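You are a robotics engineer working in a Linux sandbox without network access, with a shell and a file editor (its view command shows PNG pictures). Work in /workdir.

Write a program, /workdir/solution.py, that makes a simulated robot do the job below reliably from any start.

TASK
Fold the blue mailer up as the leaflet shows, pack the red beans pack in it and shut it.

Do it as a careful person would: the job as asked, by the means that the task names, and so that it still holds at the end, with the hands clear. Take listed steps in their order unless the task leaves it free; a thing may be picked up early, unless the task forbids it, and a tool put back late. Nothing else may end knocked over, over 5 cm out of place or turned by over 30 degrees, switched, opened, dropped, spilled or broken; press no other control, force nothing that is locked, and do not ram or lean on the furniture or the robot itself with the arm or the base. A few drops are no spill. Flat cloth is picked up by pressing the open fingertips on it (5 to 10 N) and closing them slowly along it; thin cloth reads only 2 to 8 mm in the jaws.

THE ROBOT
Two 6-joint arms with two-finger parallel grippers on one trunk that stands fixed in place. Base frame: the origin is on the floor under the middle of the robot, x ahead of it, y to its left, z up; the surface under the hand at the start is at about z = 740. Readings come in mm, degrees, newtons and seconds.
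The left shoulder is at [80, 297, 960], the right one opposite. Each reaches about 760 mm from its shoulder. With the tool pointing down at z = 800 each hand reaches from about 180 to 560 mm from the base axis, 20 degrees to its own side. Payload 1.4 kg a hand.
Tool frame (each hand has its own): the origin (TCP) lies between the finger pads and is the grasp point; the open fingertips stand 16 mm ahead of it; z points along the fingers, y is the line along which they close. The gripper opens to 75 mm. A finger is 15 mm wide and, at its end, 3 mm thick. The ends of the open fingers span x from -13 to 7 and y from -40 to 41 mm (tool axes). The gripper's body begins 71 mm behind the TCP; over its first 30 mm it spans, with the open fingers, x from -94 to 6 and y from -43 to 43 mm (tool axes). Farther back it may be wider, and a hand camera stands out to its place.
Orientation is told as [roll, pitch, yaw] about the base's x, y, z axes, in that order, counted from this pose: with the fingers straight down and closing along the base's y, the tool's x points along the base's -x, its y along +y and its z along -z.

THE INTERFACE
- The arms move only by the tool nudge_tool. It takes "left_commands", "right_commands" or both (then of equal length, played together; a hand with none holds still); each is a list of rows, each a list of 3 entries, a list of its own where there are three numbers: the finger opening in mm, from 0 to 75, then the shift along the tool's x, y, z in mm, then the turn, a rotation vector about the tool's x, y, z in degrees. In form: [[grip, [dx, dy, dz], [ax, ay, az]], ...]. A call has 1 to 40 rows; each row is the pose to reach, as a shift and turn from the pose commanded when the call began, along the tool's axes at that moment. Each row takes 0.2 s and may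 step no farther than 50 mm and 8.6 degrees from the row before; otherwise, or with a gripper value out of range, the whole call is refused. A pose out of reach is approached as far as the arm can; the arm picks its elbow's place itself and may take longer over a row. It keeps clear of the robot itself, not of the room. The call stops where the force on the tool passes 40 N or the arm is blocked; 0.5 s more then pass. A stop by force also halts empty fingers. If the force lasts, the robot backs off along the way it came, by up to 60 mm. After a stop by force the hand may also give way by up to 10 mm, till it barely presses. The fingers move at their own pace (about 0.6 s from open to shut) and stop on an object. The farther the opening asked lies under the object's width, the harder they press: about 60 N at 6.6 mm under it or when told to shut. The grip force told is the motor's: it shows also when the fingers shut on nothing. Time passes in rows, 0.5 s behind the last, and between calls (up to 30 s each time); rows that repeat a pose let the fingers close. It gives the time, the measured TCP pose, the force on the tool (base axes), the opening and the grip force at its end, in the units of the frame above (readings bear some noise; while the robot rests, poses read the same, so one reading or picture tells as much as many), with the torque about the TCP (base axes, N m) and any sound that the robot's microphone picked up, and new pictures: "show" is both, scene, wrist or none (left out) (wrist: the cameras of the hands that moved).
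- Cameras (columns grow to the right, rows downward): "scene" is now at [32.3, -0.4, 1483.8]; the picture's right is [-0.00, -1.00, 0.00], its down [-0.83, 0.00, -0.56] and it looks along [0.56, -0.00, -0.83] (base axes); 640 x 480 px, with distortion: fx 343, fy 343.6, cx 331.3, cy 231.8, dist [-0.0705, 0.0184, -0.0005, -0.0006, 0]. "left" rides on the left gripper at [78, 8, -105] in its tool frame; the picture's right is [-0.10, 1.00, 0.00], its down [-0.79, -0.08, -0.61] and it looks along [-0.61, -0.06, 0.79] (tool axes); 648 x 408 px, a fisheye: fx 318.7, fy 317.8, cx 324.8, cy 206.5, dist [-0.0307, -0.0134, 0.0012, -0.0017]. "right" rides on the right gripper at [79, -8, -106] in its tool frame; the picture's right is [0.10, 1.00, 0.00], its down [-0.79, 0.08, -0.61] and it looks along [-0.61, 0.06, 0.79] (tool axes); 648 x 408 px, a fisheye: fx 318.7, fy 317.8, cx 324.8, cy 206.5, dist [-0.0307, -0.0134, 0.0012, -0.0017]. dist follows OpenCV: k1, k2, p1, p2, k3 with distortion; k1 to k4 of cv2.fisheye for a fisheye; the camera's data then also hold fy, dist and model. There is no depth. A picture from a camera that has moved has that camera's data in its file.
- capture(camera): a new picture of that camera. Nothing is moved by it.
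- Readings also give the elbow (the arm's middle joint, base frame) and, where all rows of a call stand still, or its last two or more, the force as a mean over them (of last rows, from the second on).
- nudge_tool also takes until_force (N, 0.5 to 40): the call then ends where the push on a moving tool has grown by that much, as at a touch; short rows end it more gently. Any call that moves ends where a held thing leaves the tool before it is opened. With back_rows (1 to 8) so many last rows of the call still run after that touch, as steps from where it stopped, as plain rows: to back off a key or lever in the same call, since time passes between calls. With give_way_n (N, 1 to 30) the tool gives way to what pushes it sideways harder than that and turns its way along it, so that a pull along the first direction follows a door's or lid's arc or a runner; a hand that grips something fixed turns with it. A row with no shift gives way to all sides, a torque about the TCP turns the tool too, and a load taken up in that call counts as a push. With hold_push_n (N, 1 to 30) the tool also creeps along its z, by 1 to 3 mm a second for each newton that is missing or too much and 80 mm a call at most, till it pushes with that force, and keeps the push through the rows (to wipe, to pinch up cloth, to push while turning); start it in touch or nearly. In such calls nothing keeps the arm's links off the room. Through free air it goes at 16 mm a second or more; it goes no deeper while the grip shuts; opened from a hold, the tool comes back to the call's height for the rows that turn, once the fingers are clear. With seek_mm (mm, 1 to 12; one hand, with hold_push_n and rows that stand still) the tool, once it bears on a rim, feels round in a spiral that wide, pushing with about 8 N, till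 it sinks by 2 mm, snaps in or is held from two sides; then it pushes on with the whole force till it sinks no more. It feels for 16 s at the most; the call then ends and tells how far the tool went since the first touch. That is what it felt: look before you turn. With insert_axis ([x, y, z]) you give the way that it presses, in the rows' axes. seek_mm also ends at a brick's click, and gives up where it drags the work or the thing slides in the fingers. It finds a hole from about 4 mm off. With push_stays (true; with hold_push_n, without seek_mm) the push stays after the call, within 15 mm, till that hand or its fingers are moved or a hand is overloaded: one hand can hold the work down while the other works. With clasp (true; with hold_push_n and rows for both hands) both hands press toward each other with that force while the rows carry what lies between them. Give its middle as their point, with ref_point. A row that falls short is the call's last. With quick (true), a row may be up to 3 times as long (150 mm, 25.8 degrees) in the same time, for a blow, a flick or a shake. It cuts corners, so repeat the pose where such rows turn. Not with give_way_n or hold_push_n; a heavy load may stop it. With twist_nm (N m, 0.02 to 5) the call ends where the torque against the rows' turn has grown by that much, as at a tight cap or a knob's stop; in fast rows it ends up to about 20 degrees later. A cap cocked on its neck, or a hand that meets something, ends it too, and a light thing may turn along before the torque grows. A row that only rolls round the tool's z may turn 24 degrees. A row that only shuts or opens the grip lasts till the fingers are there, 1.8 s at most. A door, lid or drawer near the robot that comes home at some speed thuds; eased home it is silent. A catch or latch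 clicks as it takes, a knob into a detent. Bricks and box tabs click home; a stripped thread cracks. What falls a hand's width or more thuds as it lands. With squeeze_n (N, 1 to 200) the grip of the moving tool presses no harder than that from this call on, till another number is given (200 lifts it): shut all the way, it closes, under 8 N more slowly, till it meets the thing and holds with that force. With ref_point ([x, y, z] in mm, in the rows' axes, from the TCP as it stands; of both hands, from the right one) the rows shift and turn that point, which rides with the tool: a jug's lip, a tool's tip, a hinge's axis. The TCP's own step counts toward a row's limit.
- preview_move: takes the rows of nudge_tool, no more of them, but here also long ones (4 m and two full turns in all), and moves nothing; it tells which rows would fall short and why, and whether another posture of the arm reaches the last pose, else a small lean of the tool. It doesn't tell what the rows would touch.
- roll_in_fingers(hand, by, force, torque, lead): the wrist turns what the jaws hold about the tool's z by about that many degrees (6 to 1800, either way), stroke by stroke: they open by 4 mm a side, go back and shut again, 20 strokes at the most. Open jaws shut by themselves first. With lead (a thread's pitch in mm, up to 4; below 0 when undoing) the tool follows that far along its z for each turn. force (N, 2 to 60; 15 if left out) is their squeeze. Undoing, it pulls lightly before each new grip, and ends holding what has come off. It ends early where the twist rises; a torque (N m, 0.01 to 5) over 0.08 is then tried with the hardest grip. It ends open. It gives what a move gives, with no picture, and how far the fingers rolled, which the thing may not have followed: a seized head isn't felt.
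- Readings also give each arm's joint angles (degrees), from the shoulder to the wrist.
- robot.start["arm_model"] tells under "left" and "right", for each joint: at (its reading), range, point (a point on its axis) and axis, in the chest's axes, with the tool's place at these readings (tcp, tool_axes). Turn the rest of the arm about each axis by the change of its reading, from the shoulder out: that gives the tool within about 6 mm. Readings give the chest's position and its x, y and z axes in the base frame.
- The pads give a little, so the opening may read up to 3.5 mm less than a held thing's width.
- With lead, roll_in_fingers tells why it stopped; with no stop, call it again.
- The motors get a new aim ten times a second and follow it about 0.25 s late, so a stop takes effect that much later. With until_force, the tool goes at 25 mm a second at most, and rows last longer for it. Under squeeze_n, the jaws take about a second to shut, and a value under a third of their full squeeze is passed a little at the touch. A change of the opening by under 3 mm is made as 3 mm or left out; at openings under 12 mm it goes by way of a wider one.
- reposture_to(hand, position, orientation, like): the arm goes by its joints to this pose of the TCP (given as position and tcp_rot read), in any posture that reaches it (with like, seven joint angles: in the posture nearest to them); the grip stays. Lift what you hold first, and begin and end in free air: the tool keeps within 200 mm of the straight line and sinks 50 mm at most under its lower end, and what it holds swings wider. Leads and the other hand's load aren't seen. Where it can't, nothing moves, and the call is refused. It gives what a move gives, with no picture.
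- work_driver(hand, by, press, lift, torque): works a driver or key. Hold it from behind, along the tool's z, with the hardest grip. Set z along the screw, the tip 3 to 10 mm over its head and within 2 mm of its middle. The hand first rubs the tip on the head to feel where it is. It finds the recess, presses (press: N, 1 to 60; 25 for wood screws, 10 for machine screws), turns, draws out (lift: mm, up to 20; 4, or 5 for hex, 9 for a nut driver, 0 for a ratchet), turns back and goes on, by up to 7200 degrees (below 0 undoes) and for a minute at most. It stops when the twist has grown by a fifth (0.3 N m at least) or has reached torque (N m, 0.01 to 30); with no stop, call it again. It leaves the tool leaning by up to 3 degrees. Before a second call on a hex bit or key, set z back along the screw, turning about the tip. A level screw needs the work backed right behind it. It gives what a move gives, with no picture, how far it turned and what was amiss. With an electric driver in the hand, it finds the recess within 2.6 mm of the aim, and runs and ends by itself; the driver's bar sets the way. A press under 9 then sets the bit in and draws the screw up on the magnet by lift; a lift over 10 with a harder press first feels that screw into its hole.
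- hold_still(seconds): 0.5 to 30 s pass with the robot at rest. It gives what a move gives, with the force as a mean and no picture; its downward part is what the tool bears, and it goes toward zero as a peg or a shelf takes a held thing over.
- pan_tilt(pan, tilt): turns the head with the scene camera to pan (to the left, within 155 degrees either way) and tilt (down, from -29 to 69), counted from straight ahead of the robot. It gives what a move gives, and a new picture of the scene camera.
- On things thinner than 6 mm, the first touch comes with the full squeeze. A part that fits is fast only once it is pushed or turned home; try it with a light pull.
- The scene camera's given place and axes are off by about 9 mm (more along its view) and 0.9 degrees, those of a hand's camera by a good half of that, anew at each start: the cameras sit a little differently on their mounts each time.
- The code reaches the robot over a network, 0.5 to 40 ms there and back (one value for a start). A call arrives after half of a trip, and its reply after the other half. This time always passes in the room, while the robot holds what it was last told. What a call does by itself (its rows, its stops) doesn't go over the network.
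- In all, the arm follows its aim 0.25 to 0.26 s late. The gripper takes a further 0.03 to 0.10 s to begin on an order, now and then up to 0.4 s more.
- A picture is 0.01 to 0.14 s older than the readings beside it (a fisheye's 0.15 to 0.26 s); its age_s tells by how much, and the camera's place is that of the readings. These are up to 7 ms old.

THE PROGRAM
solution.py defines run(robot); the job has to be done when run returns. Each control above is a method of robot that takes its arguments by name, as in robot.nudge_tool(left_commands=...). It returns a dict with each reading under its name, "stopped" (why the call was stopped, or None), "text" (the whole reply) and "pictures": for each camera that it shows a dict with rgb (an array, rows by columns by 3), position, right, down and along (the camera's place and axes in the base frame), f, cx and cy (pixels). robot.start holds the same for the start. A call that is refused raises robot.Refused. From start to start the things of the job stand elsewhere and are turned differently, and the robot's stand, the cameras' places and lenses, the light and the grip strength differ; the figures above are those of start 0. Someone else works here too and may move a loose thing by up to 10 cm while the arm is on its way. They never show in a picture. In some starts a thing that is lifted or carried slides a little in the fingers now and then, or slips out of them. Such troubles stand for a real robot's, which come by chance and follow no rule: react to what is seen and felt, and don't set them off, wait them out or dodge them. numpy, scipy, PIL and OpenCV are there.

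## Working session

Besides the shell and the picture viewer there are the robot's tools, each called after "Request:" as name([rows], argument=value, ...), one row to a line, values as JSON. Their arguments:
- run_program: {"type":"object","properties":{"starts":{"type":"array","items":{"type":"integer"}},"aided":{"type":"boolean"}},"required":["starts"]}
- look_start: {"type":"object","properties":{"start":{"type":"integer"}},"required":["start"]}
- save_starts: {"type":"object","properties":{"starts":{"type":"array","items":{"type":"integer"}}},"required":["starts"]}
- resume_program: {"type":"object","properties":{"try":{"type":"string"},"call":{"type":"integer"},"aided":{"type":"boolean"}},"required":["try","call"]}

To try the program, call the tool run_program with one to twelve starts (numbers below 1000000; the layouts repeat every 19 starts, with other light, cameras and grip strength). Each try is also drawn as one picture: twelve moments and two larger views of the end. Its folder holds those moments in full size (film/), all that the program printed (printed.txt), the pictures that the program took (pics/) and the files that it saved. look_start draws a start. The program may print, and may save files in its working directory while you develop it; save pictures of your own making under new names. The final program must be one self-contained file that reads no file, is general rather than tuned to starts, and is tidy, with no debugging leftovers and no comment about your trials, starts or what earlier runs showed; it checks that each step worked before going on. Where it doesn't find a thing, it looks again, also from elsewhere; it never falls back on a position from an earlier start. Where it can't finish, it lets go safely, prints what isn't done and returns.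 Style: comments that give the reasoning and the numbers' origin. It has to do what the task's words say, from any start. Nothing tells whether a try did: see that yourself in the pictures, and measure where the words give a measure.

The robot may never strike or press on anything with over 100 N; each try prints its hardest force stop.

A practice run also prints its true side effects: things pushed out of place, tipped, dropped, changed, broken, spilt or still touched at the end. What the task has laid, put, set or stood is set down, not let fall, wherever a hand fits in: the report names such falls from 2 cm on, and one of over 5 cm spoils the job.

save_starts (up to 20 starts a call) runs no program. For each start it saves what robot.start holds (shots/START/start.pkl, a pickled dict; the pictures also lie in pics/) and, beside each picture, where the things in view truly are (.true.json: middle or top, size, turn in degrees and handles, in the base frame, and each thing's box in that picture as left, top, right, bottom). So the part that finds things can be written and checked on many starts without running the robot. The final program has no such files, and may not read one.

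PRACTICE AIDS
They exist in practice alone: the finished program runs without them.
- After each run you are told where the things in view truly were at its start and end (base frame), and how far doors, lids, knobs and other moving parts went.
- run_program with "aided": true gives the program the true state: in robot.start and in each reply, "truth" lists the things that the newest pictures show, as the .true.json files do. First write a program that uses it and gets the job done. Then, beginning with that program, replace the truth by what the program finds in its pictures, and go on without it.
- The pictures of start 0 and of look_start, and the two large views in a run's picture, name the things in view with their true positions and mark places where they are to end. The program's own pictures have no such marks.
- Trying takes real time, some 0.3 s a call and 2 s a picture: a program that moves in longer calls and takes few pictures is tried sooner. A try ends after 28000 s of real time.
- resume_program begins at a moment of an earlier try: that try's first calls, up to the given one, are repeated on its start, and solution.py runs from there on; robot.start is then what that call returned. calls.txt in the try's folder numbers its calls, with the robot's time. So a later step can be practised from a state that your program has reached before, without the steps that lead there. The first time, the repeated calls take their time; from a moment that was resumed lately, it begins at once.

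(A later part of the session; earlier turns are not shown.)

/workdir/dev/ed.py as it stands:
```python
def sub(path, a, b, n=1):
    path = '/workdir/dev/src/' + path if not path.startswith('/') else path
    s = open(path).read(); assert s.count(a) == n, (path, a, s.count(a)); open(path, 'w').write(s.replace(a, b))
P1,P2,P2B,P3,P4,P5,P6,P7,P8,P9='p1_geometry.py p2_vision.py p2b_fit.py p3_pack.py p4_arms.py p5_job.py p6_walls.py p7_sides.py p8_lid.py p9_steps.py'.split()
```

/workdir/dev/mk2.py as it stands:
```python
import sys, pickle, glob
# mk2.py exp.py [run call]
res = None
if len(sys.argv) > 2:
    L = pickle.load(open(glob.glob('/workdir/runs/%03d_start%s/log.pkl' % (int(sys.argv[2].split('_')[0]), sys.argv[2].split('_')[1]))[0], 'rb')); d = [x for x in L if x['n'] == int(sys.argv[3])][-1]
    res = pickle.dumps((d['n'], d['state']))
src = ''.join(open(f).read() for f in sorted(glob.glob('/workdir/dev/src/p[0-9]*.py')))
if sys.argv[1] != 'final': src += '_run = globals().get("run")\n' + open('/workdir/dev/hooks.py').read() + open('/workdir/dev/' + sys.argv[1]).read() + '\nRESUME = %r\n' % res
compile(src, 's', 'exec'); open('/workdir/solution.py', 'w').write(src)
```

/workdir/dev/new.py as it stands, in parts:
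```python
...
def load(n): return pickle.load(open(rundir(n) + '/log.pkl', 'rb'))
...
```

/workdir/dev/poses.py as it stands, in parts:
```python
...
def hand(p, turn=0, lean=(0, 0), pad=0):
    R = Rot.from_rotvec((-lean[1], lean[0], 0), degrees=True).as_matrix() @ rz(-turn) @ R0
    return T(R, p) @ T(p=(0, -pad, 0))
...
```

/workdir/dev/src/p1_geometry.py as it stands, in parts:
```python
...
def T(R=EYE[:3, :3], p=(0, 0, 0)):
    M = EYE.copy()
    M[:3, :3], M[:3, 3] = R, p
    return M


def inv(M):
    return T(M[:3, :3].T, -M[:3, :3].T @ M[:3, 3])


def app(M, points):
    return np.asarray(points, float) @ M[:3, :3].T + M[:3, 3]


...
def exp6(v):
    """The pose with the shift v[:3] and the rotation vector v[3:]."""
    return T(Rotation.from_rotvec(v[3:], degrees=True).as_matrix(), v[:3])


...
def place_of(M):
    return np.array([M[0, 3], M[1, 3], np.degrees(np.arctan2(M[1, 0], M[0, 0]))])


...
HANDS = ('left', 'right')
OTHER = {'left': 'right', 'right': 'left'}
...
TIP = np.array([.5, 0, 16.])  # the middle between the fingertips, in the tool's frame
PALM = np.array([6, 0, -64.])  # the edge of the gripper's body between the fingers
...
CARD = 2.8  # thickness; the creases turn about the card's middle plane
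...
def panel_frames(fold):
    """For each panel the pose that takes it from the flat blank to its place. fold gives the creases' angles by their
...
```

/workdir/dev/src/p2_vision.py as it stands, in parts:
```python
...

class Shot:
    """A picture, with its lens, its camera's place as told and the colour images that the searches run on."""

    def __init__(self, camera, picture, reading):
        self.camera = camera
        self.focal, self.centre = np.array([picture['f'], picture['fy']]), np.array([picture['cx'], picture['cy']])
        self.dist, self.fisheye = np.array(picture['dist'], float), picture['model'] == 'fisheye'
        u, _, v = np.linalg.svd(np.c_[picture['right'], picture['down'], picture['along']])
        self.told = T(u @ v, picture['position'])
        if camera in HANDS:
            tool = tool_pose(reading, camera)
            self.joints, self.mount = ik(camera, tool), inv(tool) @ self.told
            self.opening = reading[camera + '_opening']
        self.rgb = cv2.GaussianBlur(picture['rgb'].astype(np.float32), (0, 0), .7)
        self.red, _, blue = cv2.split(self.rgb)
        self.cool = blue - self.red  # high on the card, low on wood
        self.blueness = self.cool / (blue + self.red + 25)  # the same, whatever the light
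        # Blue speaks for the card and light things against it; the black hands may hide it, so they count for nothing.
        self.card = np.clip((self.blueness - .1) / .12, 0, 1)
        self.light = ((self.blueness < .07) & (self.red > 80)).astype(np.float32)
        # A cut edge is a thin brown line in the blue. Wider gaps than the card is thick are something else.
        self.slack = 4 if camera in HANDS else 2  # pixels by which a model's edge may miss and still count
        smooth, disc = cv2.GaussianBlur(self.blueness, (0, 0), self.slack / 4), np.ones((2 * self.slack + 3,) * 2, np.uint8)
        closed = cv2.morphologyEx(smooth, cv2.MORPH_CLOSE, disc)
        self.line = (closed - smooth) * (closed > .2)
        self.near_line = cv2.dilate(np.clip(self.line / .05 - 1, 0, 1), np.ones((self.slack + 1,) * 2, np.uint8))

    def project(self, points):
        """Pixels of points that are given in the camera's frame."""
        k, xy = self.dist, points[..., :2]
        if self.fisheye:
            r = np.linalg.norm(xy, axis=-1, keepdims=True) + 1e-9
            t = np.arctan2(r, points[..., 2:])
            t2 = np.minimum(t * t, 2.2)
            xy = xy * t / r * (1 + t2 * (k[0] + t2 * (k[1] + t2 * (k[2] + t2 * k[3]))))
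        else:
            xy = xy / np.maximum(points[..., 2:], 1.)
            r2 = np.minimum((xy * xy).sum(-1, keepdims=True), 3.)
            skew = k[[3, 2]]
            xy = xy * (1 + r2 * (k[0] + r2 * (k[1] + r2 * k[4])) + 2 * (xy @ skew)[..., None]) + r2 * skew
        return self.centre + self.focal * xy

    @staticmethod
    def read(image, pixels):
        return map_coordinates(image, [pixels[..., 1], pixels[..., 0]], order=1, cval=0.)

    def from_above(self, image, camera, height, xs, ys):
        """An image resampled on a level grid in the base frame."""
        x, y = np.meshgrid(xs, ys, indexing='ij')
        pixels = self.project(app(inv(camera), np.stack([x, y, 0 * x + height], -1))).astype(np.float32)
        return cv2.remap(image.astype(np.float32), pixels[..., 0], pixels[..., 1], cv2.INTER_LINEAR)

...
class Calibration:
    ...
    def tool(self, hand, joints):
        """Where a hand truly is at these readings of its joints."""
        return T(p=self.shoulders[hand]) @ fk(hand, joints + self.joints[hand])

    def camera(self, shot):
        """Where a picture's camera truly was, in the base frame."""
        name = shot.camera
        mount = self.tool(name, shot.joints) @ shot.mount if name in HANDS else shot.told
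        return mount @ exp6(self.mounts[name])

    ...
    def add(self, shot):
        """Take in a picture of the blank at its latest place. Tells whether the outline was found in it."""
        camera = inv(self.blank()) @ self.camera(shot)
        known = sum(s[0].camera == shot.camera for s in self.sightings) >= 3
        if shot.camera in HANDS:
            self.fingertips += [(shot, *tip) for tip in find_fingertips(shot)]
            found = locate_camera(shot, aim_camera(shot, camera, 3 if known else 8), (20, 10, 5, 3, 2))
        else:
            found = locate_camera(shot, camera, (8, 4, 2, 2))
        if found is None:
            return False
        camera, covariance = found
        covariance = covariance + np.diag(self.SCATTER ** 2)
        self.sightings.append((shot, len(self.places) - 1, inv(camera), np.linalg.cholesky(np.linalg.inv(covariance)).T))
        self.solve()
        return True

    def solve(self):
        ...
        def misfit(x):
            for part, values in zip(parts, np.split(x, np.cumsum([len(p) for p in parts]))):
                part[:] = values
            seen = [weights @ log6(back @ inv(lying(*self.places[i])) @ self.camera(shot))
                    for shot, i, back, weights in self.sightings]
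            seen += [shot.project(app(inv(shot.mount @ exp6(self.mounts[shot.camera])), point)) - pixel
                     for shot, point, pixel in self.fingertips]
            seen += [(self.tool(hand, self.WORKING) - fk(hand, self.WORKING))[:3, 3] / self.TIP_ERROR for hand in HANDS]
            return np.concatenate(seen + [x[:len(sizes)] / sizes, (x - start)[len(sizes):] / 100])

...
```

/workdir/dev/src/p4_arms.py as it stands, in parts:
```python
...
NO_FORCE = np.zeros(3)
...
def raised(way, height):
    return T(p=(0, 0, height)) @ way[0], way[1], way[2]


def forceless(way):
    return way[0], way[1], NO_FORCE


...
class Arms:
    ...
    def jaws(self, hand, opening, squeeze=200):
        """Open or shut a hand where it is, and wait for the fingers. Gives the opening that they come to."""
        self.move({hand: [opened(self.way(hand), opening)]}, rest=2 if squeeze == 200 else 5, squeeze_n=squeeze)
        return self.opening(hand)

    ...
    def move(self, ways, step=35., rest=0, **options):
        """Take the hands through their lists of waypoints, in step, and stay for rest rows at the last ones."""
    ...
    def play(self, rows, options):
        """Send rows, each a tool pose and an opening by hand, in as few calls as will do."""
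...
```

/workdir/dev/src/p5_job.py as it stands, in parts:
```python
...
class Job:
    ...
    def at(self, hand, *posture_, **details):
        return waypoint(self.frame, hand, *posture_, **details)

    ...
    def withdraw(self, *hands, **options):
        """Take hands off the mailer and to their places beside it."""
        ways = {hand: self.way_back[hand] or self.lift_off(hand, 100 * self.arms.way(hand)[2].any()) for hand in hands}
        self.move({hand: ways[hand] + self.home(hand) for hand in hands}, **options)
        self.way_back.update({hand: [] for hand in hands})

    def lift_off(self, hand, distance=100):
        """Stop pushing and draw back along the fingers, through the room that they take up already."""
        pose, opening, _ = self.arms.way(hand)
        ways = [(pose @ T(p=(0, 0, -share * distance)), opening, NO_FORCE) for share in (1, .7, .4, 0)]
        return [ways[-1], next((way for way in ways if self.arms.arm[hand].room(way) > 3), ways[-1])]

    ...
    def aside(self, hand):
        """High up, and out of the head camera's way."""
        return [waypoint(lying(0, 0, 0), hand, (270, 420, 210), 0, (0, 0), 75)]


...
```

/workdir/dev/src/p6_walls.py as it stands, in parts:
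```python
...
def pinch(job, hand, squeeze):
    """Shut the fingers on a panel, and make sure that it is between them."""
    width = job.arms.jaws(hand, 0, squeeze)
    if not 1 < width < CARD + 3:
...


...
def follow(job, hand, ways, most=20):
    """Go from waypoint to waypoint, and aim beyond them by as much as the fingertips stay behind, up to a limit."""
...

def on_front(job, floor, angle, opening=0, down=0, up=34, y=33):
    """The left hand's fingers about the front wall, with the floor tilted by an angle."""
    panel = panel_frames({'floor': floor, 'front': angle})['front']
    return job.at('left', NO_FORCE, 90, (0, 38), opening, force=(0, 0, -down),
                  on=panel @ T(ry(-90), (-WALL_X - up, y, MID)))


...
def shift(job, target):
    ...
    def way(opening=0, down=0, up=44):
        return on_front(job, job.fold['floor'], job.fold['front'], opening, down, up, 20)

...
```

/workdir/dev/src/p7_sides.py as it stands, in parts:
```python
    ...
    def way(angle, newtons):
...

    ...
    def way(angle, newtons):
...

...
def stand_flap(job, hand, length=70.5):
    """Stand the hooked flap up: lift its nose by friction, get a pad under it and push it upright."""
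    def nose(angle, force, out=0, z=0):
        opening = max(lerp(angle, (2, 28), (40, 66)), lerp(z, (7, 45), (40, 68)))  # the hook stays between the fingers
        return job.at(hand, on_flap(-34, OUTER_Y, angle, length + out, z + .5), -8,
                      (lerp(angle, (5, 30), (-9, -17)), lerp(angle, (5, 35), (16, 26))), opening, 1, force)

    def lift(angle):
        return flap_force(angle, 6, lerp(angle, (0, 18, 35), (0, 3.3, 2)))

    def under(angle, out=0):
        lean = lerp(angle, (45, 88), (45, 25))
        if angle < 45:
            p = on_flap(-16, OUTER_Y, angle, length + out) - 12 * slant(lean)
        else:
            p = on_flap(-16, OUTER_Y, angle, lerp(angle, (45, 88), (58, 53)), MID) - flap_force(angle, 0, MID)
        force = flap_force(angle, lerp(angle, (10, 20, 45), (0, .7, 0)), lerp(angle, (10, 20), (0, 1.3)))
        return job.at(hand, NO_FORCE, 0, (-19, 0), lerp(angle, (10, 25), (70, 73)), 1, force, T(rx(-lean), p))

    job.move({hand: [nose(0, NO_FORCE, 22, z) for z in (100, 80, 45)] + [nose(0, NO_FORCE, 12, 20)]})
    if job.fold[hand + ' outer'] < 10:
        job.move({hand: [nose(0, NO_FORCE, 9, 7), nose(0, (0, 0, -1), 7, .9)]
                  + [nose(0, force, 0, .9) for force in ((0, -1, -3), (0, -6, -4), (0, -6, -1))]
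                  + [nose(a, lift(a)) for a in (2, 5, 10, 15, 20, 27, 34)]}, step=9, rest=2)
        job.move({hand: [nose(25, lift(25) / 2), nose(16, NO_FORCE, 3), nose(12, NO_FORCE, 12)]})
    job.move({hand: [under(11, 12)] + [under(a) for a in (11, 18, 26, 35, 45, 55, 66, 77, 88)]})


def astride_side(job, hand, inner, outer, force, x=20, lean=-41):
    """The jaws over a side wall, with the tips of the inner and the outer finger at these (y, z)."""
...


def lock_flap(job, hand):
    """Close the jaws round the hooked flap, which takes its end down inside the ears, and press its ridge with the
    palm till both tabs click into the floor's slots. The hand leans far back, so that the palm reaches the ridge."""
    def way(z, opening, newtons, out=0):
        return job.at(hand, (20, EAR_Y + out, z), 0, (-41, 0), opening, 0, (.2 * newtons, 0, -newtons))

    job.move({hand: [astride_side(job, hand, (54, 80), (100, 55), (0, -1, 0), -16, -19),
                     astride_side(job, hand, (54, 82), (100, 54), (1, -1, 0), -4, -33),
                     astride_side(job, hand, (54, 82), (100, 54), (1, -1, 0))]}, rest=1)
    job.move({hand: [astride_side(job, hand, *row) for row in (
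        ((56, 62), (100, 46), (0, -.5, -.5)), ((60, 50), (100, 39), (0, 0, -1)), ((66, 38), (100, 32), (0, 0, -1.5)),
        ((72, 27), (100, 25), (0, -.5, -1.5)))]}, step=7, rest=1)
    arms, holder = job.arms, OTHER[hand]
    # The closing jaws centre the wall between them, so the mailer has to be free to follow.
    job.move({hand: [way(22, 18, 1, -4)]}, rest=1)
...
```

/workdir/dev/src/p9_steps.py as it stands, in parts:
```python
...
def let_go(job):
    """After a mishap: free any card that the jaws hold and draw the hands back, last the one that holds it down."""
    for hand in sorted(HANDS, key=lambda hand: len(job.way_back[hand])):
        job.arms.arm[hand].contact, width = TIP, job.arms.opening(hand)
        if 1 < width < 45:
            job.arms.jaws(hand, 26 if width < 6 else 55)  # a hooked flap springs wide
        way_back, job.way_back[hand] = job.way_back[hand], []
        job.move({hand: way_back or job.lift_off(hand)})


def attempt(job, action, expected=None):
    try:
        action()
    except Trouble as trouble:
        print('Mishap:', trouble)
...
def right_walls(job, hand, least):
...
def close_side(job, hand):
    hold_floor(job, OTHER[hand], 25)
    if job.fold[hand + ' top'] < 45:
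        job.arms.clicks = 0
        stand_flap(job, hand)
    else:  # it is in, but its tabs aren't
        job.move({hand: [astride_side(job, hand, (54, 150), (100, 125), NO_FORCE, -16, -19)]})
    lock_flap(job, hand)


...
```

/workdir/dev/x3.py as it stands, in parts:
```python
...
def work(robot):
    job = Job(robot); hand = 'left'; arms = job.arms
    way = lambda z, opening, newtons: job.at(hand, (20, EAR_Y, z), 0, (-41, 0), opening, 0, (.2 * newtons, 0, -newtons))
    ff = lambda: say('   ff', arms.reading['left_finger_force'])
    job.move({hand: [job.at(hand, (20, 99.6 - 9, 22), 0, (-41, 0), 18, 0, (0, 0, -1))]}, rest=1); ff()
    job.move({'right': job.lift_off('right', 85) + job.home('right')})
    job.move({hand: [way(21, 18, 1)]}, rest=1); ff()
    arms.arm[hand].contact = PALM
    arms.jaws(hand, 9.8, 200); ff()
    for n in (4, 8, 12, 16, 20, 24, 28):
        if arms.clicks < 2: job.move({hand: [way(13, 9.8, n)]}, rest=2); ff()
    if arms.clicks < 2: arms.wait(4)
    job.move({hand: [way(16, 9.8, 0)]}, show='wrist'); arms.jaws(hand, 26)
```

```bash
cd /workdir/dev; cat > lk.py <<'E'
import pickle,glob,sys
import numpy as np
for run in sys.argv[1:]:
  for d in sorted(glob.glob('/workdir/runs/%s_start*'%run)):
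    try: L=pickle.load(open(d+'/log.pkl','rb'))
    except Exception as e: print(d,'no log'); continue
    out=[];hand=None
    for x in L:
        if 'lock_flap' in x['tag']:
            if len(x['moved'])==1 and 'withdraw' not in x['tag']: hand=x['moved'][0]
            told=x['state']['arm'][hand]['way'][1]
            F=-x['state']['arm'][hand]['way'][2][2]
            if told<20:
                out.append('%s%s%.1f>%.1f/%.0f%s%s%s'%(hand[0],'J' if 'jaws' in x['tag'] else '',told,x[hand+'_opening'],x[hand+'_finger_force'],'@%d'%F if F>2 else '','!' if x['stopped'] else '',' CLICK' if 'click' in str(x.get('heard')) else ''))
    print(d.split('/')[-1],' '.join(out))
E
OMP_NUM_THREADS=1 python3 lk.py 080 081
```

```text
080_start11 l18.0>18.3/1! l18.0>18.3/2 l18.0>18.3/1 l18.0>18.0/1 lJ9.8>10.8/6! lJ9.8>10.5/5 l9.8>10.2/4@4 l9.8>9.9/2@8 l9.8>9.9/2@12! l9.8>9.9/1@12 l9.8>9.6/1@16 l9.8>9.6/0@20 l9.8>9.6/0@24 CLICK l9.8>9.6/1 CLICK r18.0>18.0/5! CLICK r18.0>18.0/5 CLICK r18.0>17.7/4 CLICK r18.0>17.4/2 CLICK rJ9.8>9.3/15! CLICK rJ9.8>10.2/9 CLICK r9.8>9.6/5@4! CLICK r9.8>9.6/5@4 CLICK r9.8>9.3/3@8 CLICK r9.8>9.0/3@12 CLICK r9.8>9.0/3@16 CLICK r9.8>9.3/3@20 CLICK r9.8>9.3/4@24 CLICK r9.8>9.3/4@28 CLICK r9.8>9.3/4 CLICK
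080_start3 l18.0>18.2/5 l18.0>18.2/4! l18.0>17.8/3 l18.0>17.8/2 lJ9.8>10.6/6 l9.8>10.2/4@4 l9.8>9.9/3@8! l9.8>9.9/2@8 l9.8>9.6/1@12 l9.8>9.2/0@16 l9.8>9.6/1@20 l9.8>9.6/1@24 CLICK l9.8>9.6/1 CLICK r18.0>18.2/1! CLICK r18.0>18.2/1 CLICK r18.0>18.2/2 CLICK r18.0>18.2/2 CLICK rJ9.8>8.2/52! CLICK rJ9.8>8.2/54 CLICK r9.8>8.2/53 CLICK r18.0>18.2/1 CLICK rJ9.2>9.9/7! CLICK rJ9.2>9.9/6 CLICK r9.2>9.6/4@4 CLICK r9.2>9.2/2@8! CLICK r9.2>9.2/2@8 CLICK r9.2>9.2/2@12 CLICK r9.2>9.2/3@16 CLICK r9.2>9.2/3@20 CLICK r9.2>9.2/3@24 CLICK r9.2>9.2/4 CLICK
080_start7 l18.0>18.2/1! l18.0>18.2/1 l18.0>18.4/2 l18.0>18.2/1 lJ9.8>10.6/5 l9.8>10.2/3@4 l9.8>10.1/2@8 l9.8>9.9/2@12! l9.8>9.9/2@12 l9.8>9.8/1@16 l9.8>9.8/1@20 l9.8>9.8/0@24 CLICK l9.8>9.9/1 CLICK r18.0>19.0/6 CLICK r18.0>18.7/4 CLICK r18.0>18.6/3 CLICK rJ9.8>11.2/12 CLICK r9.8>10.6/9 CLICK r18.0>17.8/0 CLICK rJ9.2>10.6/7! CLICK rJ9.2>10.4/6 CLICK r9.2>10.2/5 CLICK r18.0>18.4/0 CLICK rJ10.3>11.2/6! CLICK rJ10.3>11.0/5 CLICK r10.3>10.9/4@4 CLICK r10.3>10.6/2@8 CLICK r10.3>10.4/2@12! CLICK r10.3>10.2/2@12 CLICK r10.3>10.1/0@16 CLICK r10.3>9.9/0@20 CLICK r10.3>10.2/0 CLICK
080_start8 l18.0>19.0/5 l18.0>18.4/3 l18.0>18.7/4 l18.0>18.4/3 l18.0>18.7/4 l18.0>18.4/3 l18.0>17.7/3! l18.0>17.7/2 l18.0>17.7/2
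081_start19 l18.0>18.2/8 l18.0>17.7/4! l18.0>17.4/3 l18.0>17.2/2 lJ9.8>8.3/48! lJ9.8>8.3/48 l9.8>8.3/48 l18.0>18.2/1 lJ9.2>8.8/20! lJ9.2>8.3/58 l9.2>8.3/57@4 l9.2>8.3/58@8 l9.2>8.3/57@12 l9.2>8.3/58@16 l9.2>8.3/58@20 l9.2>8.3/57@24 l9.2>8.3/57@28 l9.2>8.3/58@32 l9.2>8.3/58 l18.0>18.2/1 lJ10.3>10.4/10! lJ10.3>9.4/8 l10.3>9.9/8@4 l10.3>12.7/0@8 l10.3>9.9/8 l18.0>17.7/1 l18.0>17.7/1 l18.0>17.7/1 lJ9.8>8.3/50 l9.8>8.3/50 l18.0>18.2/0 lJ9.2>9.6/6 l9.2>9.1/4@4! l9.2>9.1/3@4 l9.2>9.1/3@8 l9.2>9.1/3@12 l9.2>9.1/3@16 l9.2>9.1/3@20 l9.2>9.4/4@24 l9.2>9.4/4@28 l9.2>9.4/5@32 CLICK l9.2>9.4/5 CLICK r18.0>16.6/9 CLICK r18.0>18.5/1 CLICK r18.0>16.6/6 CLICK rJ9.8>9.9/11! CLICK rJ9.8>9.6/9 CLICK r9.8>9.1/5@4 CLICK r9.8>9.1/6@8 CLICK r9.8>9.1/6@12 CLICK r9.8>9.1/6@16 CLICK r9.8>9.1/6@20 CLICK r9.8>9.1/6@24 CLICK r9.8>9.1/7@28 CLICK r9.8>9.4/8@32 CLICK r9.8>9.4/7 CLICK
081_start20 l18.0>18.7/7 l18.0>18.0/4! l18.0>17.8/3 l18.0>17.6/2 lJ9.8>9.9/9! lJ9.8>9.5/7 l9.8>9.0/4@4 l9.8>9.0/5@8 l9.8>9.0/6@12 l9.8>9.0/5@16 l9.8>9.0/5@20 l9.8>9.0/5@24 l9.8>9.2/6@28 CLICK l9.8>9.2/6 CLICK r18.0>18.9/5 CLICK r18.0>18.7/4 CLICK r18.0>18.5/2 CLICK rJ9.8>10.8/11 CLICK r9.8>10.3/8 CLICK r18.0>18.5/0 CLICK rJ9.2>10.3/9 CLICK r9.2>10.1/7 CLICK r18.0>18.3/0 CLICK rJ10.3>8.6/26! CLICK rJ10.3>10.8/7 CLICK r10.3>10.1/4@4! CLICK r10.3>9.9/3@4 CLICK r10.3>9.9/2@8 CLICK r10.3>9.7/1@12 CLICK r10.3>9.5/1@16 CLICK r10.3>9.7/1@20 CLICK r10.3>9.7/1@24 CLICK r10.3>9.7/1 CLICK
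/workdir/runs/081_start21 no log
081_start23 l18.0>19.1/6 l18.0>18.3/3 l18.0>18.3/2 lJ9.8>10.9/5! lJ9.8>10.9/4 l9.8>10.5/4 l18.0>17.9/0 lJ9.2>10.9/8! lJ9.2>10.5/5 l9.2>8.6/22! l9.2>9.8/11 l18.0>17.9/0 lJ10.3>11.3/5! lJ10.3>10.9/5 l10.3>10.9/4@4 l10.3>10.5/2@8 l10.3>10.5/1@12 l10.3>10.5/1@16! l10.3>10.1/0@16 l10.3>10.1/0@20 CLICK l10.3>10.1/0 CLICK r18.0>16.4/7 CLICK r18.0>17.2/5 CLICK r18.0>16.8/3 CLICK rJ9.8>10.9/6 CLICK r9.8>10.9/6 CLICK r18.0>17.9/0 CLICK rJ9.2>9.8/8! CLICK rJ9.2>8.2/57! CLICK rJ9.2>8.2/58 CLICK r9.2>8.2/58 CLICK r18.0>18.3/0 CLICK rJ10.3>10.9/10! CLICK rJ10.3>10.5/6 CLICK r10.3>10.1/5@4! CLICK r10.3>9.8/4@4 CLICK r10.3>9.4/2@8 CLICK r10.3>9.4/1@12 CLICK r10.3>9.4/1@16 CLICK r10.3>9.8/2@20 CLICK r10.3>9.4/2@24 CLICK r10.3>9.4/2 CLICK
081_start24 l18.0>16.5/6! l18.0>16.3/4 l18.0>16.9/3 l18.0>16.7/2 lJ9.8>9.7/9! lJ9.8>9.3/6 l9.8>8.9/5@4 l9.8>9.1/5@8 l9.8>9.1/6@12 l9.8>9.1/5@16 l9.8>9.1/6@20 l9.8>9.1/5@24 l9.8>9.1/6@28 l9.8>9.3/7@32 CLICK l9.8>9.3/6 CLICK r18.0>18.6/1! CLICK r18.0>19.0/1 CLICK r18.0>17.5/3 CLICK r18.0>17.5/3 CLICK rJ9.8>8.2/45 CLICK r9.8>8.2/45 CLICK r18.0>18.2/1 CLICK rJ9.2>8.2/52! CLICK rJ9.2>8.2/52 CLICK r9.2>8.2/52 CLICK r18.0>18.2/0 CLICK rJ10.3>10.8/10! CLICK rJ10.3>10.3/6! CLICK rJ10.3>10.1/5 CLICK r10.3>9.9/4@4 CLICK r10.3>9.5/2@8 CLICK r10.3>9.3/2@12 CLICK r10.3>9.5/2 CLICK
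081_start25 l18.0>19.0/6 l18.0>18.5/3 l18.0>18.2/3 lJ9.8>10.6/11 l9.8>10.9/8@4! l9.8>10.4/6@4 l9.8>9.5/3@8! l9.8>9.5/2@8 l9.8>9.5/1@12 l9.8>9.2/2@16 l9.8>9.2/1@20 l9.8>9.5/2@24 l9.8>9.5/2@28 CLICK l9.8>9.5/2 CLICK r18.0>17.6/6! CLICK r18.0>17.4/5 CLICK r18.0>17.1/3 CLICK r18.0>17.1/2 CLICK rJ9.8>8.7/26! CLICK rJ9.8>9.8/6 CLICK r9.8>9.5/5@4 CLICK r9.8>9.2/2@8 CLICK r9.8>9.0/3@12 CLICK r9.8>9.0/2@16 CLICK r9.8>9.2/2@20 CLICK r9.8>9.5/3@24 CLICK r9.8>9.5/4 CLICK
081_start27 l18.0>18.8/5 l18.0>18.2/2 l18.0>18.2/2 lJ9.8>10.6/5! lJ9.8>10.6/5 l9.8>10.4/3@4 l9.8>10.1/2@8 l9.8>10.1/2@12! l9.8>9.8/1@12 l9.8>9.8/0@16 l9.8>9.8/0@20 CLICK l9.8>9.8/0 CLICK r18.0>18.8/7 CLICK r18.0>18.2/4 CLICK r18.0>17.9/3! CLICK r18.0>17.9/3 CLICK rJ9.8>10.6/6 CLICK r9.8>10.4/4@4 CLICK r9.8>9.8/5@8! CLICK r9.8>9.5/3@8 CLICK r9.8>9.2/2@12 CLICK r9.8>9.2/2@16 CLICK r9.8>9.5/4@20 CLICK r9.8>9.5/3@24 CLICK r9.8>9.5/3 CLICK
081_start29 l18.0>16.7/7! l18.0>16.3/5 l18.0>17.1/3 l18.0>16.7/2 lJ9.8>10.4/6! lJ9.8>10.3/5 l9.8>10.1/3@4 l9.8>9.9/2@8! l9.8>9.9/2@8 l9.8>9.7/1@12 l9.8>9.3/0@16 l9.8>9.7/1@20 l9.8>9.5/0@24 CLICK l9.8>9.7/1 CLICK r18.0>18.2/6 CLICK r18.0>18.1/5! CLICK r18.0>17.9/4 CLICK r18.0>17.7/3 CLICK rJ9.8>8.6/32! CLICK rJ9.8>10.1/7 CLICK r9.8>9.5/5@4 CLICK r9.8>9.1/3@8 CLICK r9.8>9.1/3@12 CLICK r9.8>9.1/3@16 CLICK r9.8>9.1/3@20 CLICK r9.8>9.3/4@24 CLICK r9.8>9.3/4@28 CLICK r9.8>9.3/4 CLICK
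081_start32 l18.0>18.7/8 l18.0>18.0/4! l18.0>17.6/3 l18.0>17.6/3 lJ9.8>10.4/9 l9.8>9.5/4@4! l9.8>9.5/3@4 l9.8>9.2/3@8 l9.8>9.2/2@12 l9.8>9.2/2@16 l9.8>9.2/2@20 l9.8>9.4/3@24 l9.8>9.4/3@28 CLICK l9.8>9.4/3 CLICK r18.0>17.8/6! CLICK r18.0>17.6/5 CLICK r18.0>17.3/4 CLICK r18.0>17.1/2 CLICK rJ9.8>8.3/40! CLICK rJ9.8>12.8/1 CLICK r9.8>9.5/11 CLICK r18.0>17.6/0 CLICK rJ9.2>9.7/9! CLICK rJ9.2>11.3/18! CLICK rJ9.2>10.3/12 CLICK r9.2>8.3/34! CLICK r9.2>9.9/14 CLICK r18.0>17.8/0 CLICK rJ10.3>11.3/8! CLICK rJ10.3>11.0/6 CLICK r10.3>10.6/4@4 CLICK r10.3>10.3/3@8! CLICK r10.3>10.3/2@8 CLICK r10.3>10.1/2@12 CLICK r10.3>9.9/0@16 CLICK r10.3>9.9/0@20 CLICK r10.3>9.9/1 CLICK
/workdir/runs/081_start34 no log
081_start36 l18.0>18.8/5 l18.0>18.2/3 l18.0>18.2/2! l18.0>18.2/2 lJ9.8>10.6/6! lJ9.8>10.2/5 l9.8>9.9/4@4 l9.8>9.9/3@8! l9.8>9.9/2@8 l9.8>9.6/1@12 l9.8>9.2/0@16 l9.8>9.6/1@20 l9.8>9.6/1@24 CLICK l9.8>9.6/1 CLICK r18.0>18.2/7 CLICK r18.0>17.8/5! CLICK r18.0>17.5/3 CLICK r18.0>17.2/2 CLICK rJ9.8>8.2/45! CLICK rJ9.8>8.2/45 CLICK r9.8>8.2/45 CLICK r18.0>18.2/0 CLICK rJ9.2>10.2/9 CLICK r9.2>9.9/7 CLICK r18.0>17.8/0 CLICK rJ10.3>10.9/7 CLICK r10.3>10.6/4@4 CLICK r10.3>10.2/2@8! CLICK r10.3>9.9/2@8 CLICK r10.3>9.9/1@12 CLICK r10.3>9.9/1@16 CLICK r10.3>9.6/0@20 CLICK r10.3>9.9/1 CLICK
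081_start37 l18.0>19.0/5 l18.0>18.6/3 l18.0>18.4/2 lJ9.8>10.6/10 l9.8>9.6/4@4! l9.8>9.4/4@4 l9.8>9.3/3@8 l9.8>9.1/2@12 l9.8>9.1/2@16 l9.8>9.1/2@20 l9.8>9.3/3@24 l9.8>9.3/4@28 CLICK l9.8>9.4/3 CLICK r18.0>19.0/6 CLICK r18.0>19.4/1! CLICK r18.0>16.2/5 CLICK r18.0>18.2/1 CLICK rJ9.8>10.4/6 CLICK r9.8>10.2/4@4 CLICK r9.8>9.9/3@8! CLICK r9.8>9.8/2@8 CLICK r9.8>9.6/2@12 CLICK r9.8>9.4/0@16 CLICK r9.8>9.8/2@20 CLICK r9.8>9.6/1@24 CLICK r9.8>9.6/2 CLICK
```

```bash
cd /workdir/dev; cp -r src src_bak_081; cat > /tmp/e.py <<'E'
from ed import *
# --- light copies of the shots in the calibration
sub(P2, '''class Shot:
    """A picture, with its lens, its camera's place as told and the colour images that the searches run on."""

    def __init__(self, camera, picture, reading):
''', '''class Lens:
    """A camera as it stood for a picture: its optics, and its place as told."""

    def __init__(self, camera, picture, reading):
''')
s=open('/workdir/dev/src/'+P2).read()
a=s.index("        self.rgb = cv2.GaussianBlur(picture"); b=s.index("    def project(self, points):"); c=s.index("    @staticmethod\n    def read(")
images, project = s[a:b], s[b:c]
s=s[:a]+"\n"+project+'''
class Shot(Lens):
    """A picture, as the colour images that the searches run on."""

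    def __init__(self, camera, picture, reading):
        super().__init__(camera, picture, reading)
        self.lens = Lens(camera, picture, reading)  # all that is worth keeping of it; the images are large
'''+images+s[c:]
open('/workdir/dev/src/'+P2,'w').write(s)
sub(P2,"self.fingertips += [(shot, *tip) for tip","self.fingertips += [(shot.lens, *tip) for tip")
sub(P2,"""        covariance = covariance + np.diag(self.SCATTER ** 2)
        self.sightings.append((shot, len(self.places) - 1, inv(camera), np.linalg.cholesky(np.linalg.inv(covariance)).T))
""","""        weights = np.linalg.cholesky(np.linalg.inv(covariance + np.diag(self.SCATTER ** 2))).T
        self.sightings.append((shot.lens, len(self.places) - 1, inv(camera), weights))
""")
sub(P2,'''    def camera(self, shot):
        """Where a picture's camera truly was, in the base frame."""
        name = shot.camera
        mount = self.tool(name, shot.joints) @ shot.mount if name in HANDS else shot.told
''','''    def camera(self, lens):
        """Where a picture's camera truly was, in the base frame."""
        name = lens.camera
        mount = self.tool(name, lens.joints) @ lens.mount if name in HANDS else lens.told
''')
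sub(P2,'''@ self.camera(shot))
                    for shot, i, back, weights in self.sightings]
            seen += [shot.project(app(inv(shot.mount @ exp6(self.mounts[shot.camera])), point)) - pixel
                     for shot, point, pixel in self.fingertips]''','''@ self.camera(lens))
                    for lens, i, back, weights in self.sightings]
            seen += [lens.project(app(inv(lens.mount @ exp6(self.mounts[lens.camera])), point)) - pixel
                     for lens, point, pixel in self.fingertips]''')
# --- stand_flap retry, lock_flap
sub(P7,'''    job.move({hand: [nose(0, NO_FORCE, 22, z) for z in (100, 80, 45)] + [nose(0, NO_FORCE, 12, 20)]})
    if job.fold[hand + ' outer'] < 10:
''','''    start = np.clip(job.fold[hand + ' outer'] - 8, 11, 40)
    if job.fold[hand + ' outer'] < 15:
        job.move({hand: [nose(0, NO_FORCE, 22, z) for z in (100, 80, 45)] + [nose(0, NO_FORCE, 12, 20)]})
''')
sub(P7,'''    job.move({hand: [under(11, 12)] + [under(a) for a in (11, 18, 26, 35, 45, 55, 66, 77, 88)]})
''','''    else:  # it stands off the table already
        job.move({hand: [raised(forceless(under(start, 14)), 70)]})
    job.move({hand: [forceless(under(start, 12)), under(start)]
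              + [under(a) for a in (18, 26, 35, 45, 55, 66, 77, 88) if a > start]})
''')
s=open('/workdir/dev/src/'+P7).read()
a=s.index("    job.move({hand: [astride_side(job, hand, (54, 80), (100, 55)")
s=s[:a]+'''    arms = job.arms
    closing = [astride_side(job, hand, *row) for row in (
        ((54, 80), (100, 55), (0, -1, 0), -16, -19), ((54, 82), (100, 54), (1, -1, 0), -4, -33),
        ((54, 82), (100, 54), (1, -1, 0)), ((56, 62), (100, 46), (0, -.5, -.5)), ((60, 50), (100, 39), (0, 0, -1)),
        ((66, 38), (100, 32), (0, 0, -1.5)), ((72, 27), (100, 25), (0, -.5, -1.5)))]
    job.move({hand: closing[:3]}, rest=1)
    job.move({hand: closing[3:]}, step=7, rest=1)
    job.move({hand: [way(22, 18, 1, -4)]}, rest=1)
    job.withdraw(OTHER[hand])  # the closing jaws centre the wall between them, so the mailer has to be free to follow
    arms.arm[hand].contact = PALM
    # The tabs meet the slots when the wall is as thick as its three layers and their play.
    for opening in (10.1, 10.3, 9.7, 10.3, 9.4, 10.1):
        job.move({hand: [way(21, 18, 1)]}, rest=1)
        arms.jaws(hand, opening)
        for newtons in range(4, 33, 4):
            if arms.clicks < 2 and arms.opening(hand) > 3 * CARD + .1:  # jaws that overshoot clamp the layers together
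                job.move({hand: [way(13, opening, newtons)]}, rest=2)
        if arms.clicks >= 2:
            break
        job.move({hand: [way(21, opening, 1)]})
    arms.arm[hand].contact = TIP
    if arms.clicks >= 2:
        job.move({hand: [way(12, opening, 1), way(17, opening, -1)]})  # else the opening fingers drag the ridge
        arms.jaws(hand, 26)
        job.move({hand: [way(30, 30, 0), job.at(hand, (5, 95, 80), 0, (-35, 0), 30),
                         job.at(hand, (-20, 160, 120), 10, (-25, 10), 30)]})
    else:  # the wall springs open in the jaws; they have to give it room, or they would lift the mailer by it
        arms.jaws(hand, 30)
        job.move({hand: [forceless(w) for w in closing[::-1]]}, step=7, rest=1)
        job.move({hand: [job.at(hand, (-16, 115, 70), 0, (-19, 35), 75), job.at(hand, (-20, 160, 120), 10, (-20, 25), 75)]})


'''
open('/workdir/dev/src/'+P7,'w').write(s)
sub(P9,'''        job.arms.clicks = 0
''','''        job.arms.clicks = 0
        right_walls(job, hand, 81)
''')
sub(P9,'''        if 1 < width < 45:
            job.arms.jaws(hand, 26 if width < 6 else 55)  # a hooked flap springs wide
        way_back, job.way_back[hand] = job.way_back[hand], []
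        job.move({hand: way_back or job.lift_off(hand)})
''','''        if 1 < width < 45:
            with suppress(Trouble):
                job.arms.jaws(hand, 26 if width < 6 else 60)  # a hooked flap springs wide
        way_back, job.way_back[hand] = job.way_back[hand], []
        try:
            job.move({hand: way_back or job.lift_off(hand)})
        except Trouble:  # that way is barred; ahead and upward there is room
            pose, opening, _ = job.arms.way(hand)
            job.move({hand: [(T(p=(20, 0, 90)) @ pose, opening, NO_FORCE)]})
''')
# --- shift with either hand
sub(P6,'''def on_front(job, floor, angle, opening=0, down=0, up=34, y=33):
    """The left hand's fingers about the front wall, with the floor tilted by an angle."""
    panel = panel_frames({'floor': floor, 'front': angle})['front']
    return job.at('left', NO_FORCE''','''def on_front(job, floor, angle, opening=0, down=0, up=34, y=33, hand='left'):
    """A hand's fingers about the front wall, with the floor tilted by an angle."""
    panel = panel_frames({'floor': floor, 'front': angle})['front']
    return job.at(hand, NO_FORCE''')
s=open('/workdir/dev/src/'+P6).read()
a=s.index("        return on_front(job, job.fold['floor'], job.fold['front'], opening, down, up, 20)")
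s=s[:a]+'''        return on_front(job, job.fold['floor'], job.fold['front'], opening, down, up, 20, hand)

    hand = 'right' if place_of(job.frame)[2] > 12 else 'left'  # the other one would lean toward the robot's beam
    job.move({hand: [way(32, up=100), way(32)], OTHER[hand]: job.aside(OTHER[hand])})
    pinch(job, hand, 35)
    job.frame = target
    follow(job, hand, [way(down=1)] * 2, 12)
    job.move({hand: [way(down=1)]})
    job.arms.jaws(hand, 32)
    job.move({hand: [way(32, up=100)]})


'''
open('/workdir/dev/src/'+P6,'w').write(s)
E
export OMP_NUM_THREADS=1; PYTHONPATH=. python3 /tmp/e.py; tail -c 200 src/p7_sides.py | cat -A | tail -4; head -c 150 src/p8_lid.py; python3 mk2.py x0.py; cat cals.py; cat chk.py
```

```text
 job.move({hand: [forceless(w) for w in closing[::-1]]}, step=7, rest=1)$
        job.move({hand: [job.at(hand, (-16, 115, 70), 0, (-19, 35), 75), job.at(hand, (-20, 160, 120), 10, (-20, 25), 75)]})$
$
$
# ------------------------------------------------------------------------------------------------------------- the lid

def lid_frames(lid, tuck=0):
# margins of every step under the calibrations met so far
exec(open('/workdir/dev/dry3.py').read())
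ns['rec']=rec; _wr=Arm.within_reach; FIX={}
def wr(s,w):
    try: v=_wr(s,w); FIX[id(v)]=(v,gap(v[0],w[0])[1],s.margins(w))
    except Trouble: v=w; FIX[id(v)]=(v,99,s.margins(w))
    return v
Arm.within_reach=wr
if not os.path.exists('cals.pkl'):
    C={}
    for f in sorted(glob.glob('/workdir/runs/*/log.pkl'))[-60:]:
        L=pickle.load(open(f,'rb'))
        if L and 'state' in L[-1] and 'shoulders' in L[-1]['state'] and len(L[-1]['state']['places'])>2: s=L[-1]['state']; C[f.split('/')[-2].split('_')[1]]=(s['joints'],s['shoulders'])
    pickle.dump(C,open('cals.pkl','wb'))
C=pickle.load(open('cals.pkl','rb')); print(len(C))
F,B=(332,54,0),(379,55,0); H='; job.withdraw(*HANDS)'
S={'curl':(F,'curl(job,"right"); job.withdraw(*HANDS); curl(job,"left")',{}),
 'walls':(F,'tilt_floor(job); fold_front(job); behind_lid(job,22); release_front(job); job.withdraw("left"); hold_flap(job); overbend_back(job); overbend_front(job)',dict(back=22)),
 'pack':(B,'load_pack(job)',{}),'open':(B,'open_lid(job)',dict(back=88)),'tuck':(B,'fold_tuck(job)',dict(back=88)),'shut':(B,'shut_lid(job)',dict(back=88,tuck=52))}
for h in HANDS:
    S['ears'+h[0]]=(B,'fold_ears(job,"%s")'%h,dict(back=70,front=70)); S['hook'+h[0]]=(B,'hook_flap(job,"%s")'%h,{'back':70,'front':70,'left inner':42}); S['side'+h[0]]=(B,'close_side(job,"%s")'%h,{}); S['wing'+h[0]]=(B,'fold_wing(job,"%s")'%h,dict(back=88,lid=-8))
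_i=Calibration.__init__; rng=np.random.default_rng(0)
def which(x): _,t,m=FIX[id(x[2])]; return (-round(t,1),'q%d %.0f'%(m.argmin()+1,m.min()))
for k in sys.argv[1:] or S:
    pl,code,fold=S[k]; W={}; zone=np.array((11,20,7) if pl==F else (8,15,5) if k[:4] in 'ears hook side' else (24,25,10))
    for c,(J,Sh) in list(C.items())*2:
        def ini(self): _i(self); self.joints.update(J); self.shoulders.update(Sh)
        Calibration.__init__=ini
        if k=='pack': Arms.opening=lambda s,h:55; ns['find_pack']=lambda *a:(lying(510,-220,0),PACK); Arms.shots=lambda s:[None]; Calibration.camera=lambda s,x:None
        else: Arms.opening = lambda s, h: 2.3 if s.way(h)[1] == 0 else s.way(h)[1]
        g={}; off=zone*rng.choice([-.8,0,.8],3)
        for x in dry(pl+off,code+H,fold):
            sep=iksep(x[3],x[2][1],*x[4]) if x[1]=='left' else iksep(*x[4],x[3],x[2][1]); g.setdefault(x[0]+x[1][0],[]).append((sep if sep[0]>-99 else (99,'',''),which(x)))
        for n,v in g.items(): A,B_=[a[0] for a in v],[a[1] for a in v]; W.setdefault(n,[]).append(((min(A),A.index(min(A)),tuple(off)),(min(B_),B_.index(min(B_)),tuple(off)),len(v)))
    for n,v in W.items():
        a=min(x[0] for x in v); j=min(x[1] for x in v); out=''
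        if a[0][0]<15: out+=' sep %d med %d %s/%s @%d %s'%(a[0][0],np.median([x[0][0][0] for x in v]),*a[0][1:],a[1],np.array(a[2]))
        if j[0][0]<-1.5: out+=' turn %.1f med %.1f %s @%d %s'%(j[0][0],np.median([x[1][0][0] for x in v]),j[0][1],j[1],np.array(j[2]))
        if out: print(k,n,'n%d'%v[0][2],out)
exec(open('/workdir/dev/dry3.py').read())
W = [dict(front=80, back=78, lid=-3), dict(front=89, back=89, lid=5)]; W2 = [dict(front=85, back=84, lid=-3), dict(front=89, back=89, lid=5)]
LE = one('left', front_ear=88, back_ear=88); RE = one('right', front_ear=88, back_ear=88); LL = one('left', outer=90, top=80, inner=99); RL = one('right', outer=90, top=80, inner=99)
HOME = '; job.withdraw(*HANDS)'
B = (379, 55, 0); FL = one('left', inner=40); w = lambda W, *d: [{**f, **{k: v for x in d for k, v in x.items()}} for f in W]
FING = 'tip fing base'
C = {
 'earsL': (B, 'hold_floor(job,"right", 18); fold_back_ear(job,"left"); fold_front_ear(job,"left")', w(W, FL), [(FING, 'left front ear,left back ear,floor')]),
 'earsR': (B, 'hold_floor(job,"left", 18); fold_back_ear(job,"right"); fold_front_ear(job,"right")', w(W, FL, LE), [(FING, 'right front ear,right back ear,floor')]),
 'rollL': (B, 'hold_floor(job,"right", 18); roll_flap(job,"left",36); right_back_wall(job,"left"); right_front_wall(job,"left")', w(W, LE, RE), [('tip', 'left,floor')]),
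 'standL': (B, 'hold_floor(job,"right", 25); stand_flap(job,"left")', w(W2, LE, RE, one('left', inner=87, top=11)), [('tip', 'floor')]),
 'lockL': (B, 'hold_floor(job,"right", 25); stand_flap(job,"left"); rec.clear(); lock_flap(job,"left")', w(W2, LE, RE, LL), [(FING + ' plate', 'left inner,left top,left outer,floor')]),
 'rollR': (B, 'hold_floor(job,"left", 18); roll_flap(job,"right",12)', w(W2, LE, RE, LL), [('tip', 'right,floor')]),
 'standR': (B, 'hold_floor(job,"left", 25); stand_flap(job,"right")', w(W2, LE, RE, LL, one('right', inner=87, top=11)), [('tip', 'floor')]),
 'lockR': (B, 'hold_floor(job,"left", 25); stand_flap(job,"right"); rec.clear(); lock_flap(job,"right")', w(W2, LE, RE, LL, RL), [(FING + ' plate', 'right inner,right top,right outer,floor')]),
 'open': (B, 'open_lid(job)', w(W2, LE, RE, LL, RL), [('tip', 'floor')]),
 'shut': (B, 'job.fold.update(tuck=52); shut_lid(job)', [], []),
 'wingR': (B, 'fold_wing(job,"right")', w(W2, LE, RE, LL, RL), [(FING, 'right wing,lid,tuck')]),
 'wingL': (B, 'fold_wing(job,"left")', w(W2, LE, RE, LL, RL, one('right', wing=92)), [(FING, 'left wing,lid,tuck')]),
 'tuck': (B, 'fold_tuck(job)', w(W2, LE, RE, LL, RL, both(wing=92)), [(FING, 'tuck')]),
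}
ns['rec'] = rec
for k in sys.argv[1:] or C:
    print('--', k); pl, code, folds, ig = C[k]; report(dry(pl, code + HOME, dict(back=88, lid=-12 if k == 'wingL' else -4, tuck=0)), folds, ig + [('tip fing base plate', 'wing,lid,tuck')], 4)
```

```bash
cd /workdir/dev; export OMP_NUM_THREADS=1; python3 cals.py sidel sider 2>&1 | tail; python3 chk.py lockL standL 2>&1 | tail; python3 mk2.py final; python3 -m pyflakes ../solution.py 2>&1 | head; wc ../solution.py
```

```text
9
sidel right_back_wall:64l n22  turn -5.0 med 0.0 q3 -39 @14 [  6.4 -12.   -4. ]
sidel right_back_wall:66l n10  turn -4.5 med 0.0 q3 -36 @5 [  6.4 -12.   -4. ]
sidel withdraw:58r n31  sep 10 med 26 l4/l4 @8 [ -6.4 -12.   -4. ]
sider withdraw:58l n31  sep 13 med 29 finW/pl+ @8 [ 6.4 12.   4. ]
withdraw:58 r n31  plate/front 3@0
lock_flap:158 l n1  base/left front ear 2@0 fing/left back ear 2@0 fing/left front ear 2@0 tip/left back ear 2@0 tip/left front ear 3@0
lock_flap:167 l n2  base/left front ear 2@0 fing/left back ear 2@0 fing/left front ear 2@0 tip/left back ear 2@0 tip/left front ear 2@0 plate/left front ear 3@0
-- standL
press_down:52 r n18  plate/front 3@11
stand_flap:122 l n16  tip/left inner -3@13 fing/left inner -1@2 tip/left top -1@3 base/left inner 2@2 tip/left front ear 2@13
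stand_flap:125 l n3  tip/left inner -2@0
stand_flap:128 l n13  tip/left inner -4@6 fing/left inner -4@8 tip/left top 1@4 tip/left outer 1@4 tip/left front ear 2@12
withdraw:58 l n32  tip/left front ear 2@0
withdraw:58 r n32  plate/front 3@0
python3.13: No module named pyflakes
 1878 12640 94725 ../solution.py
```

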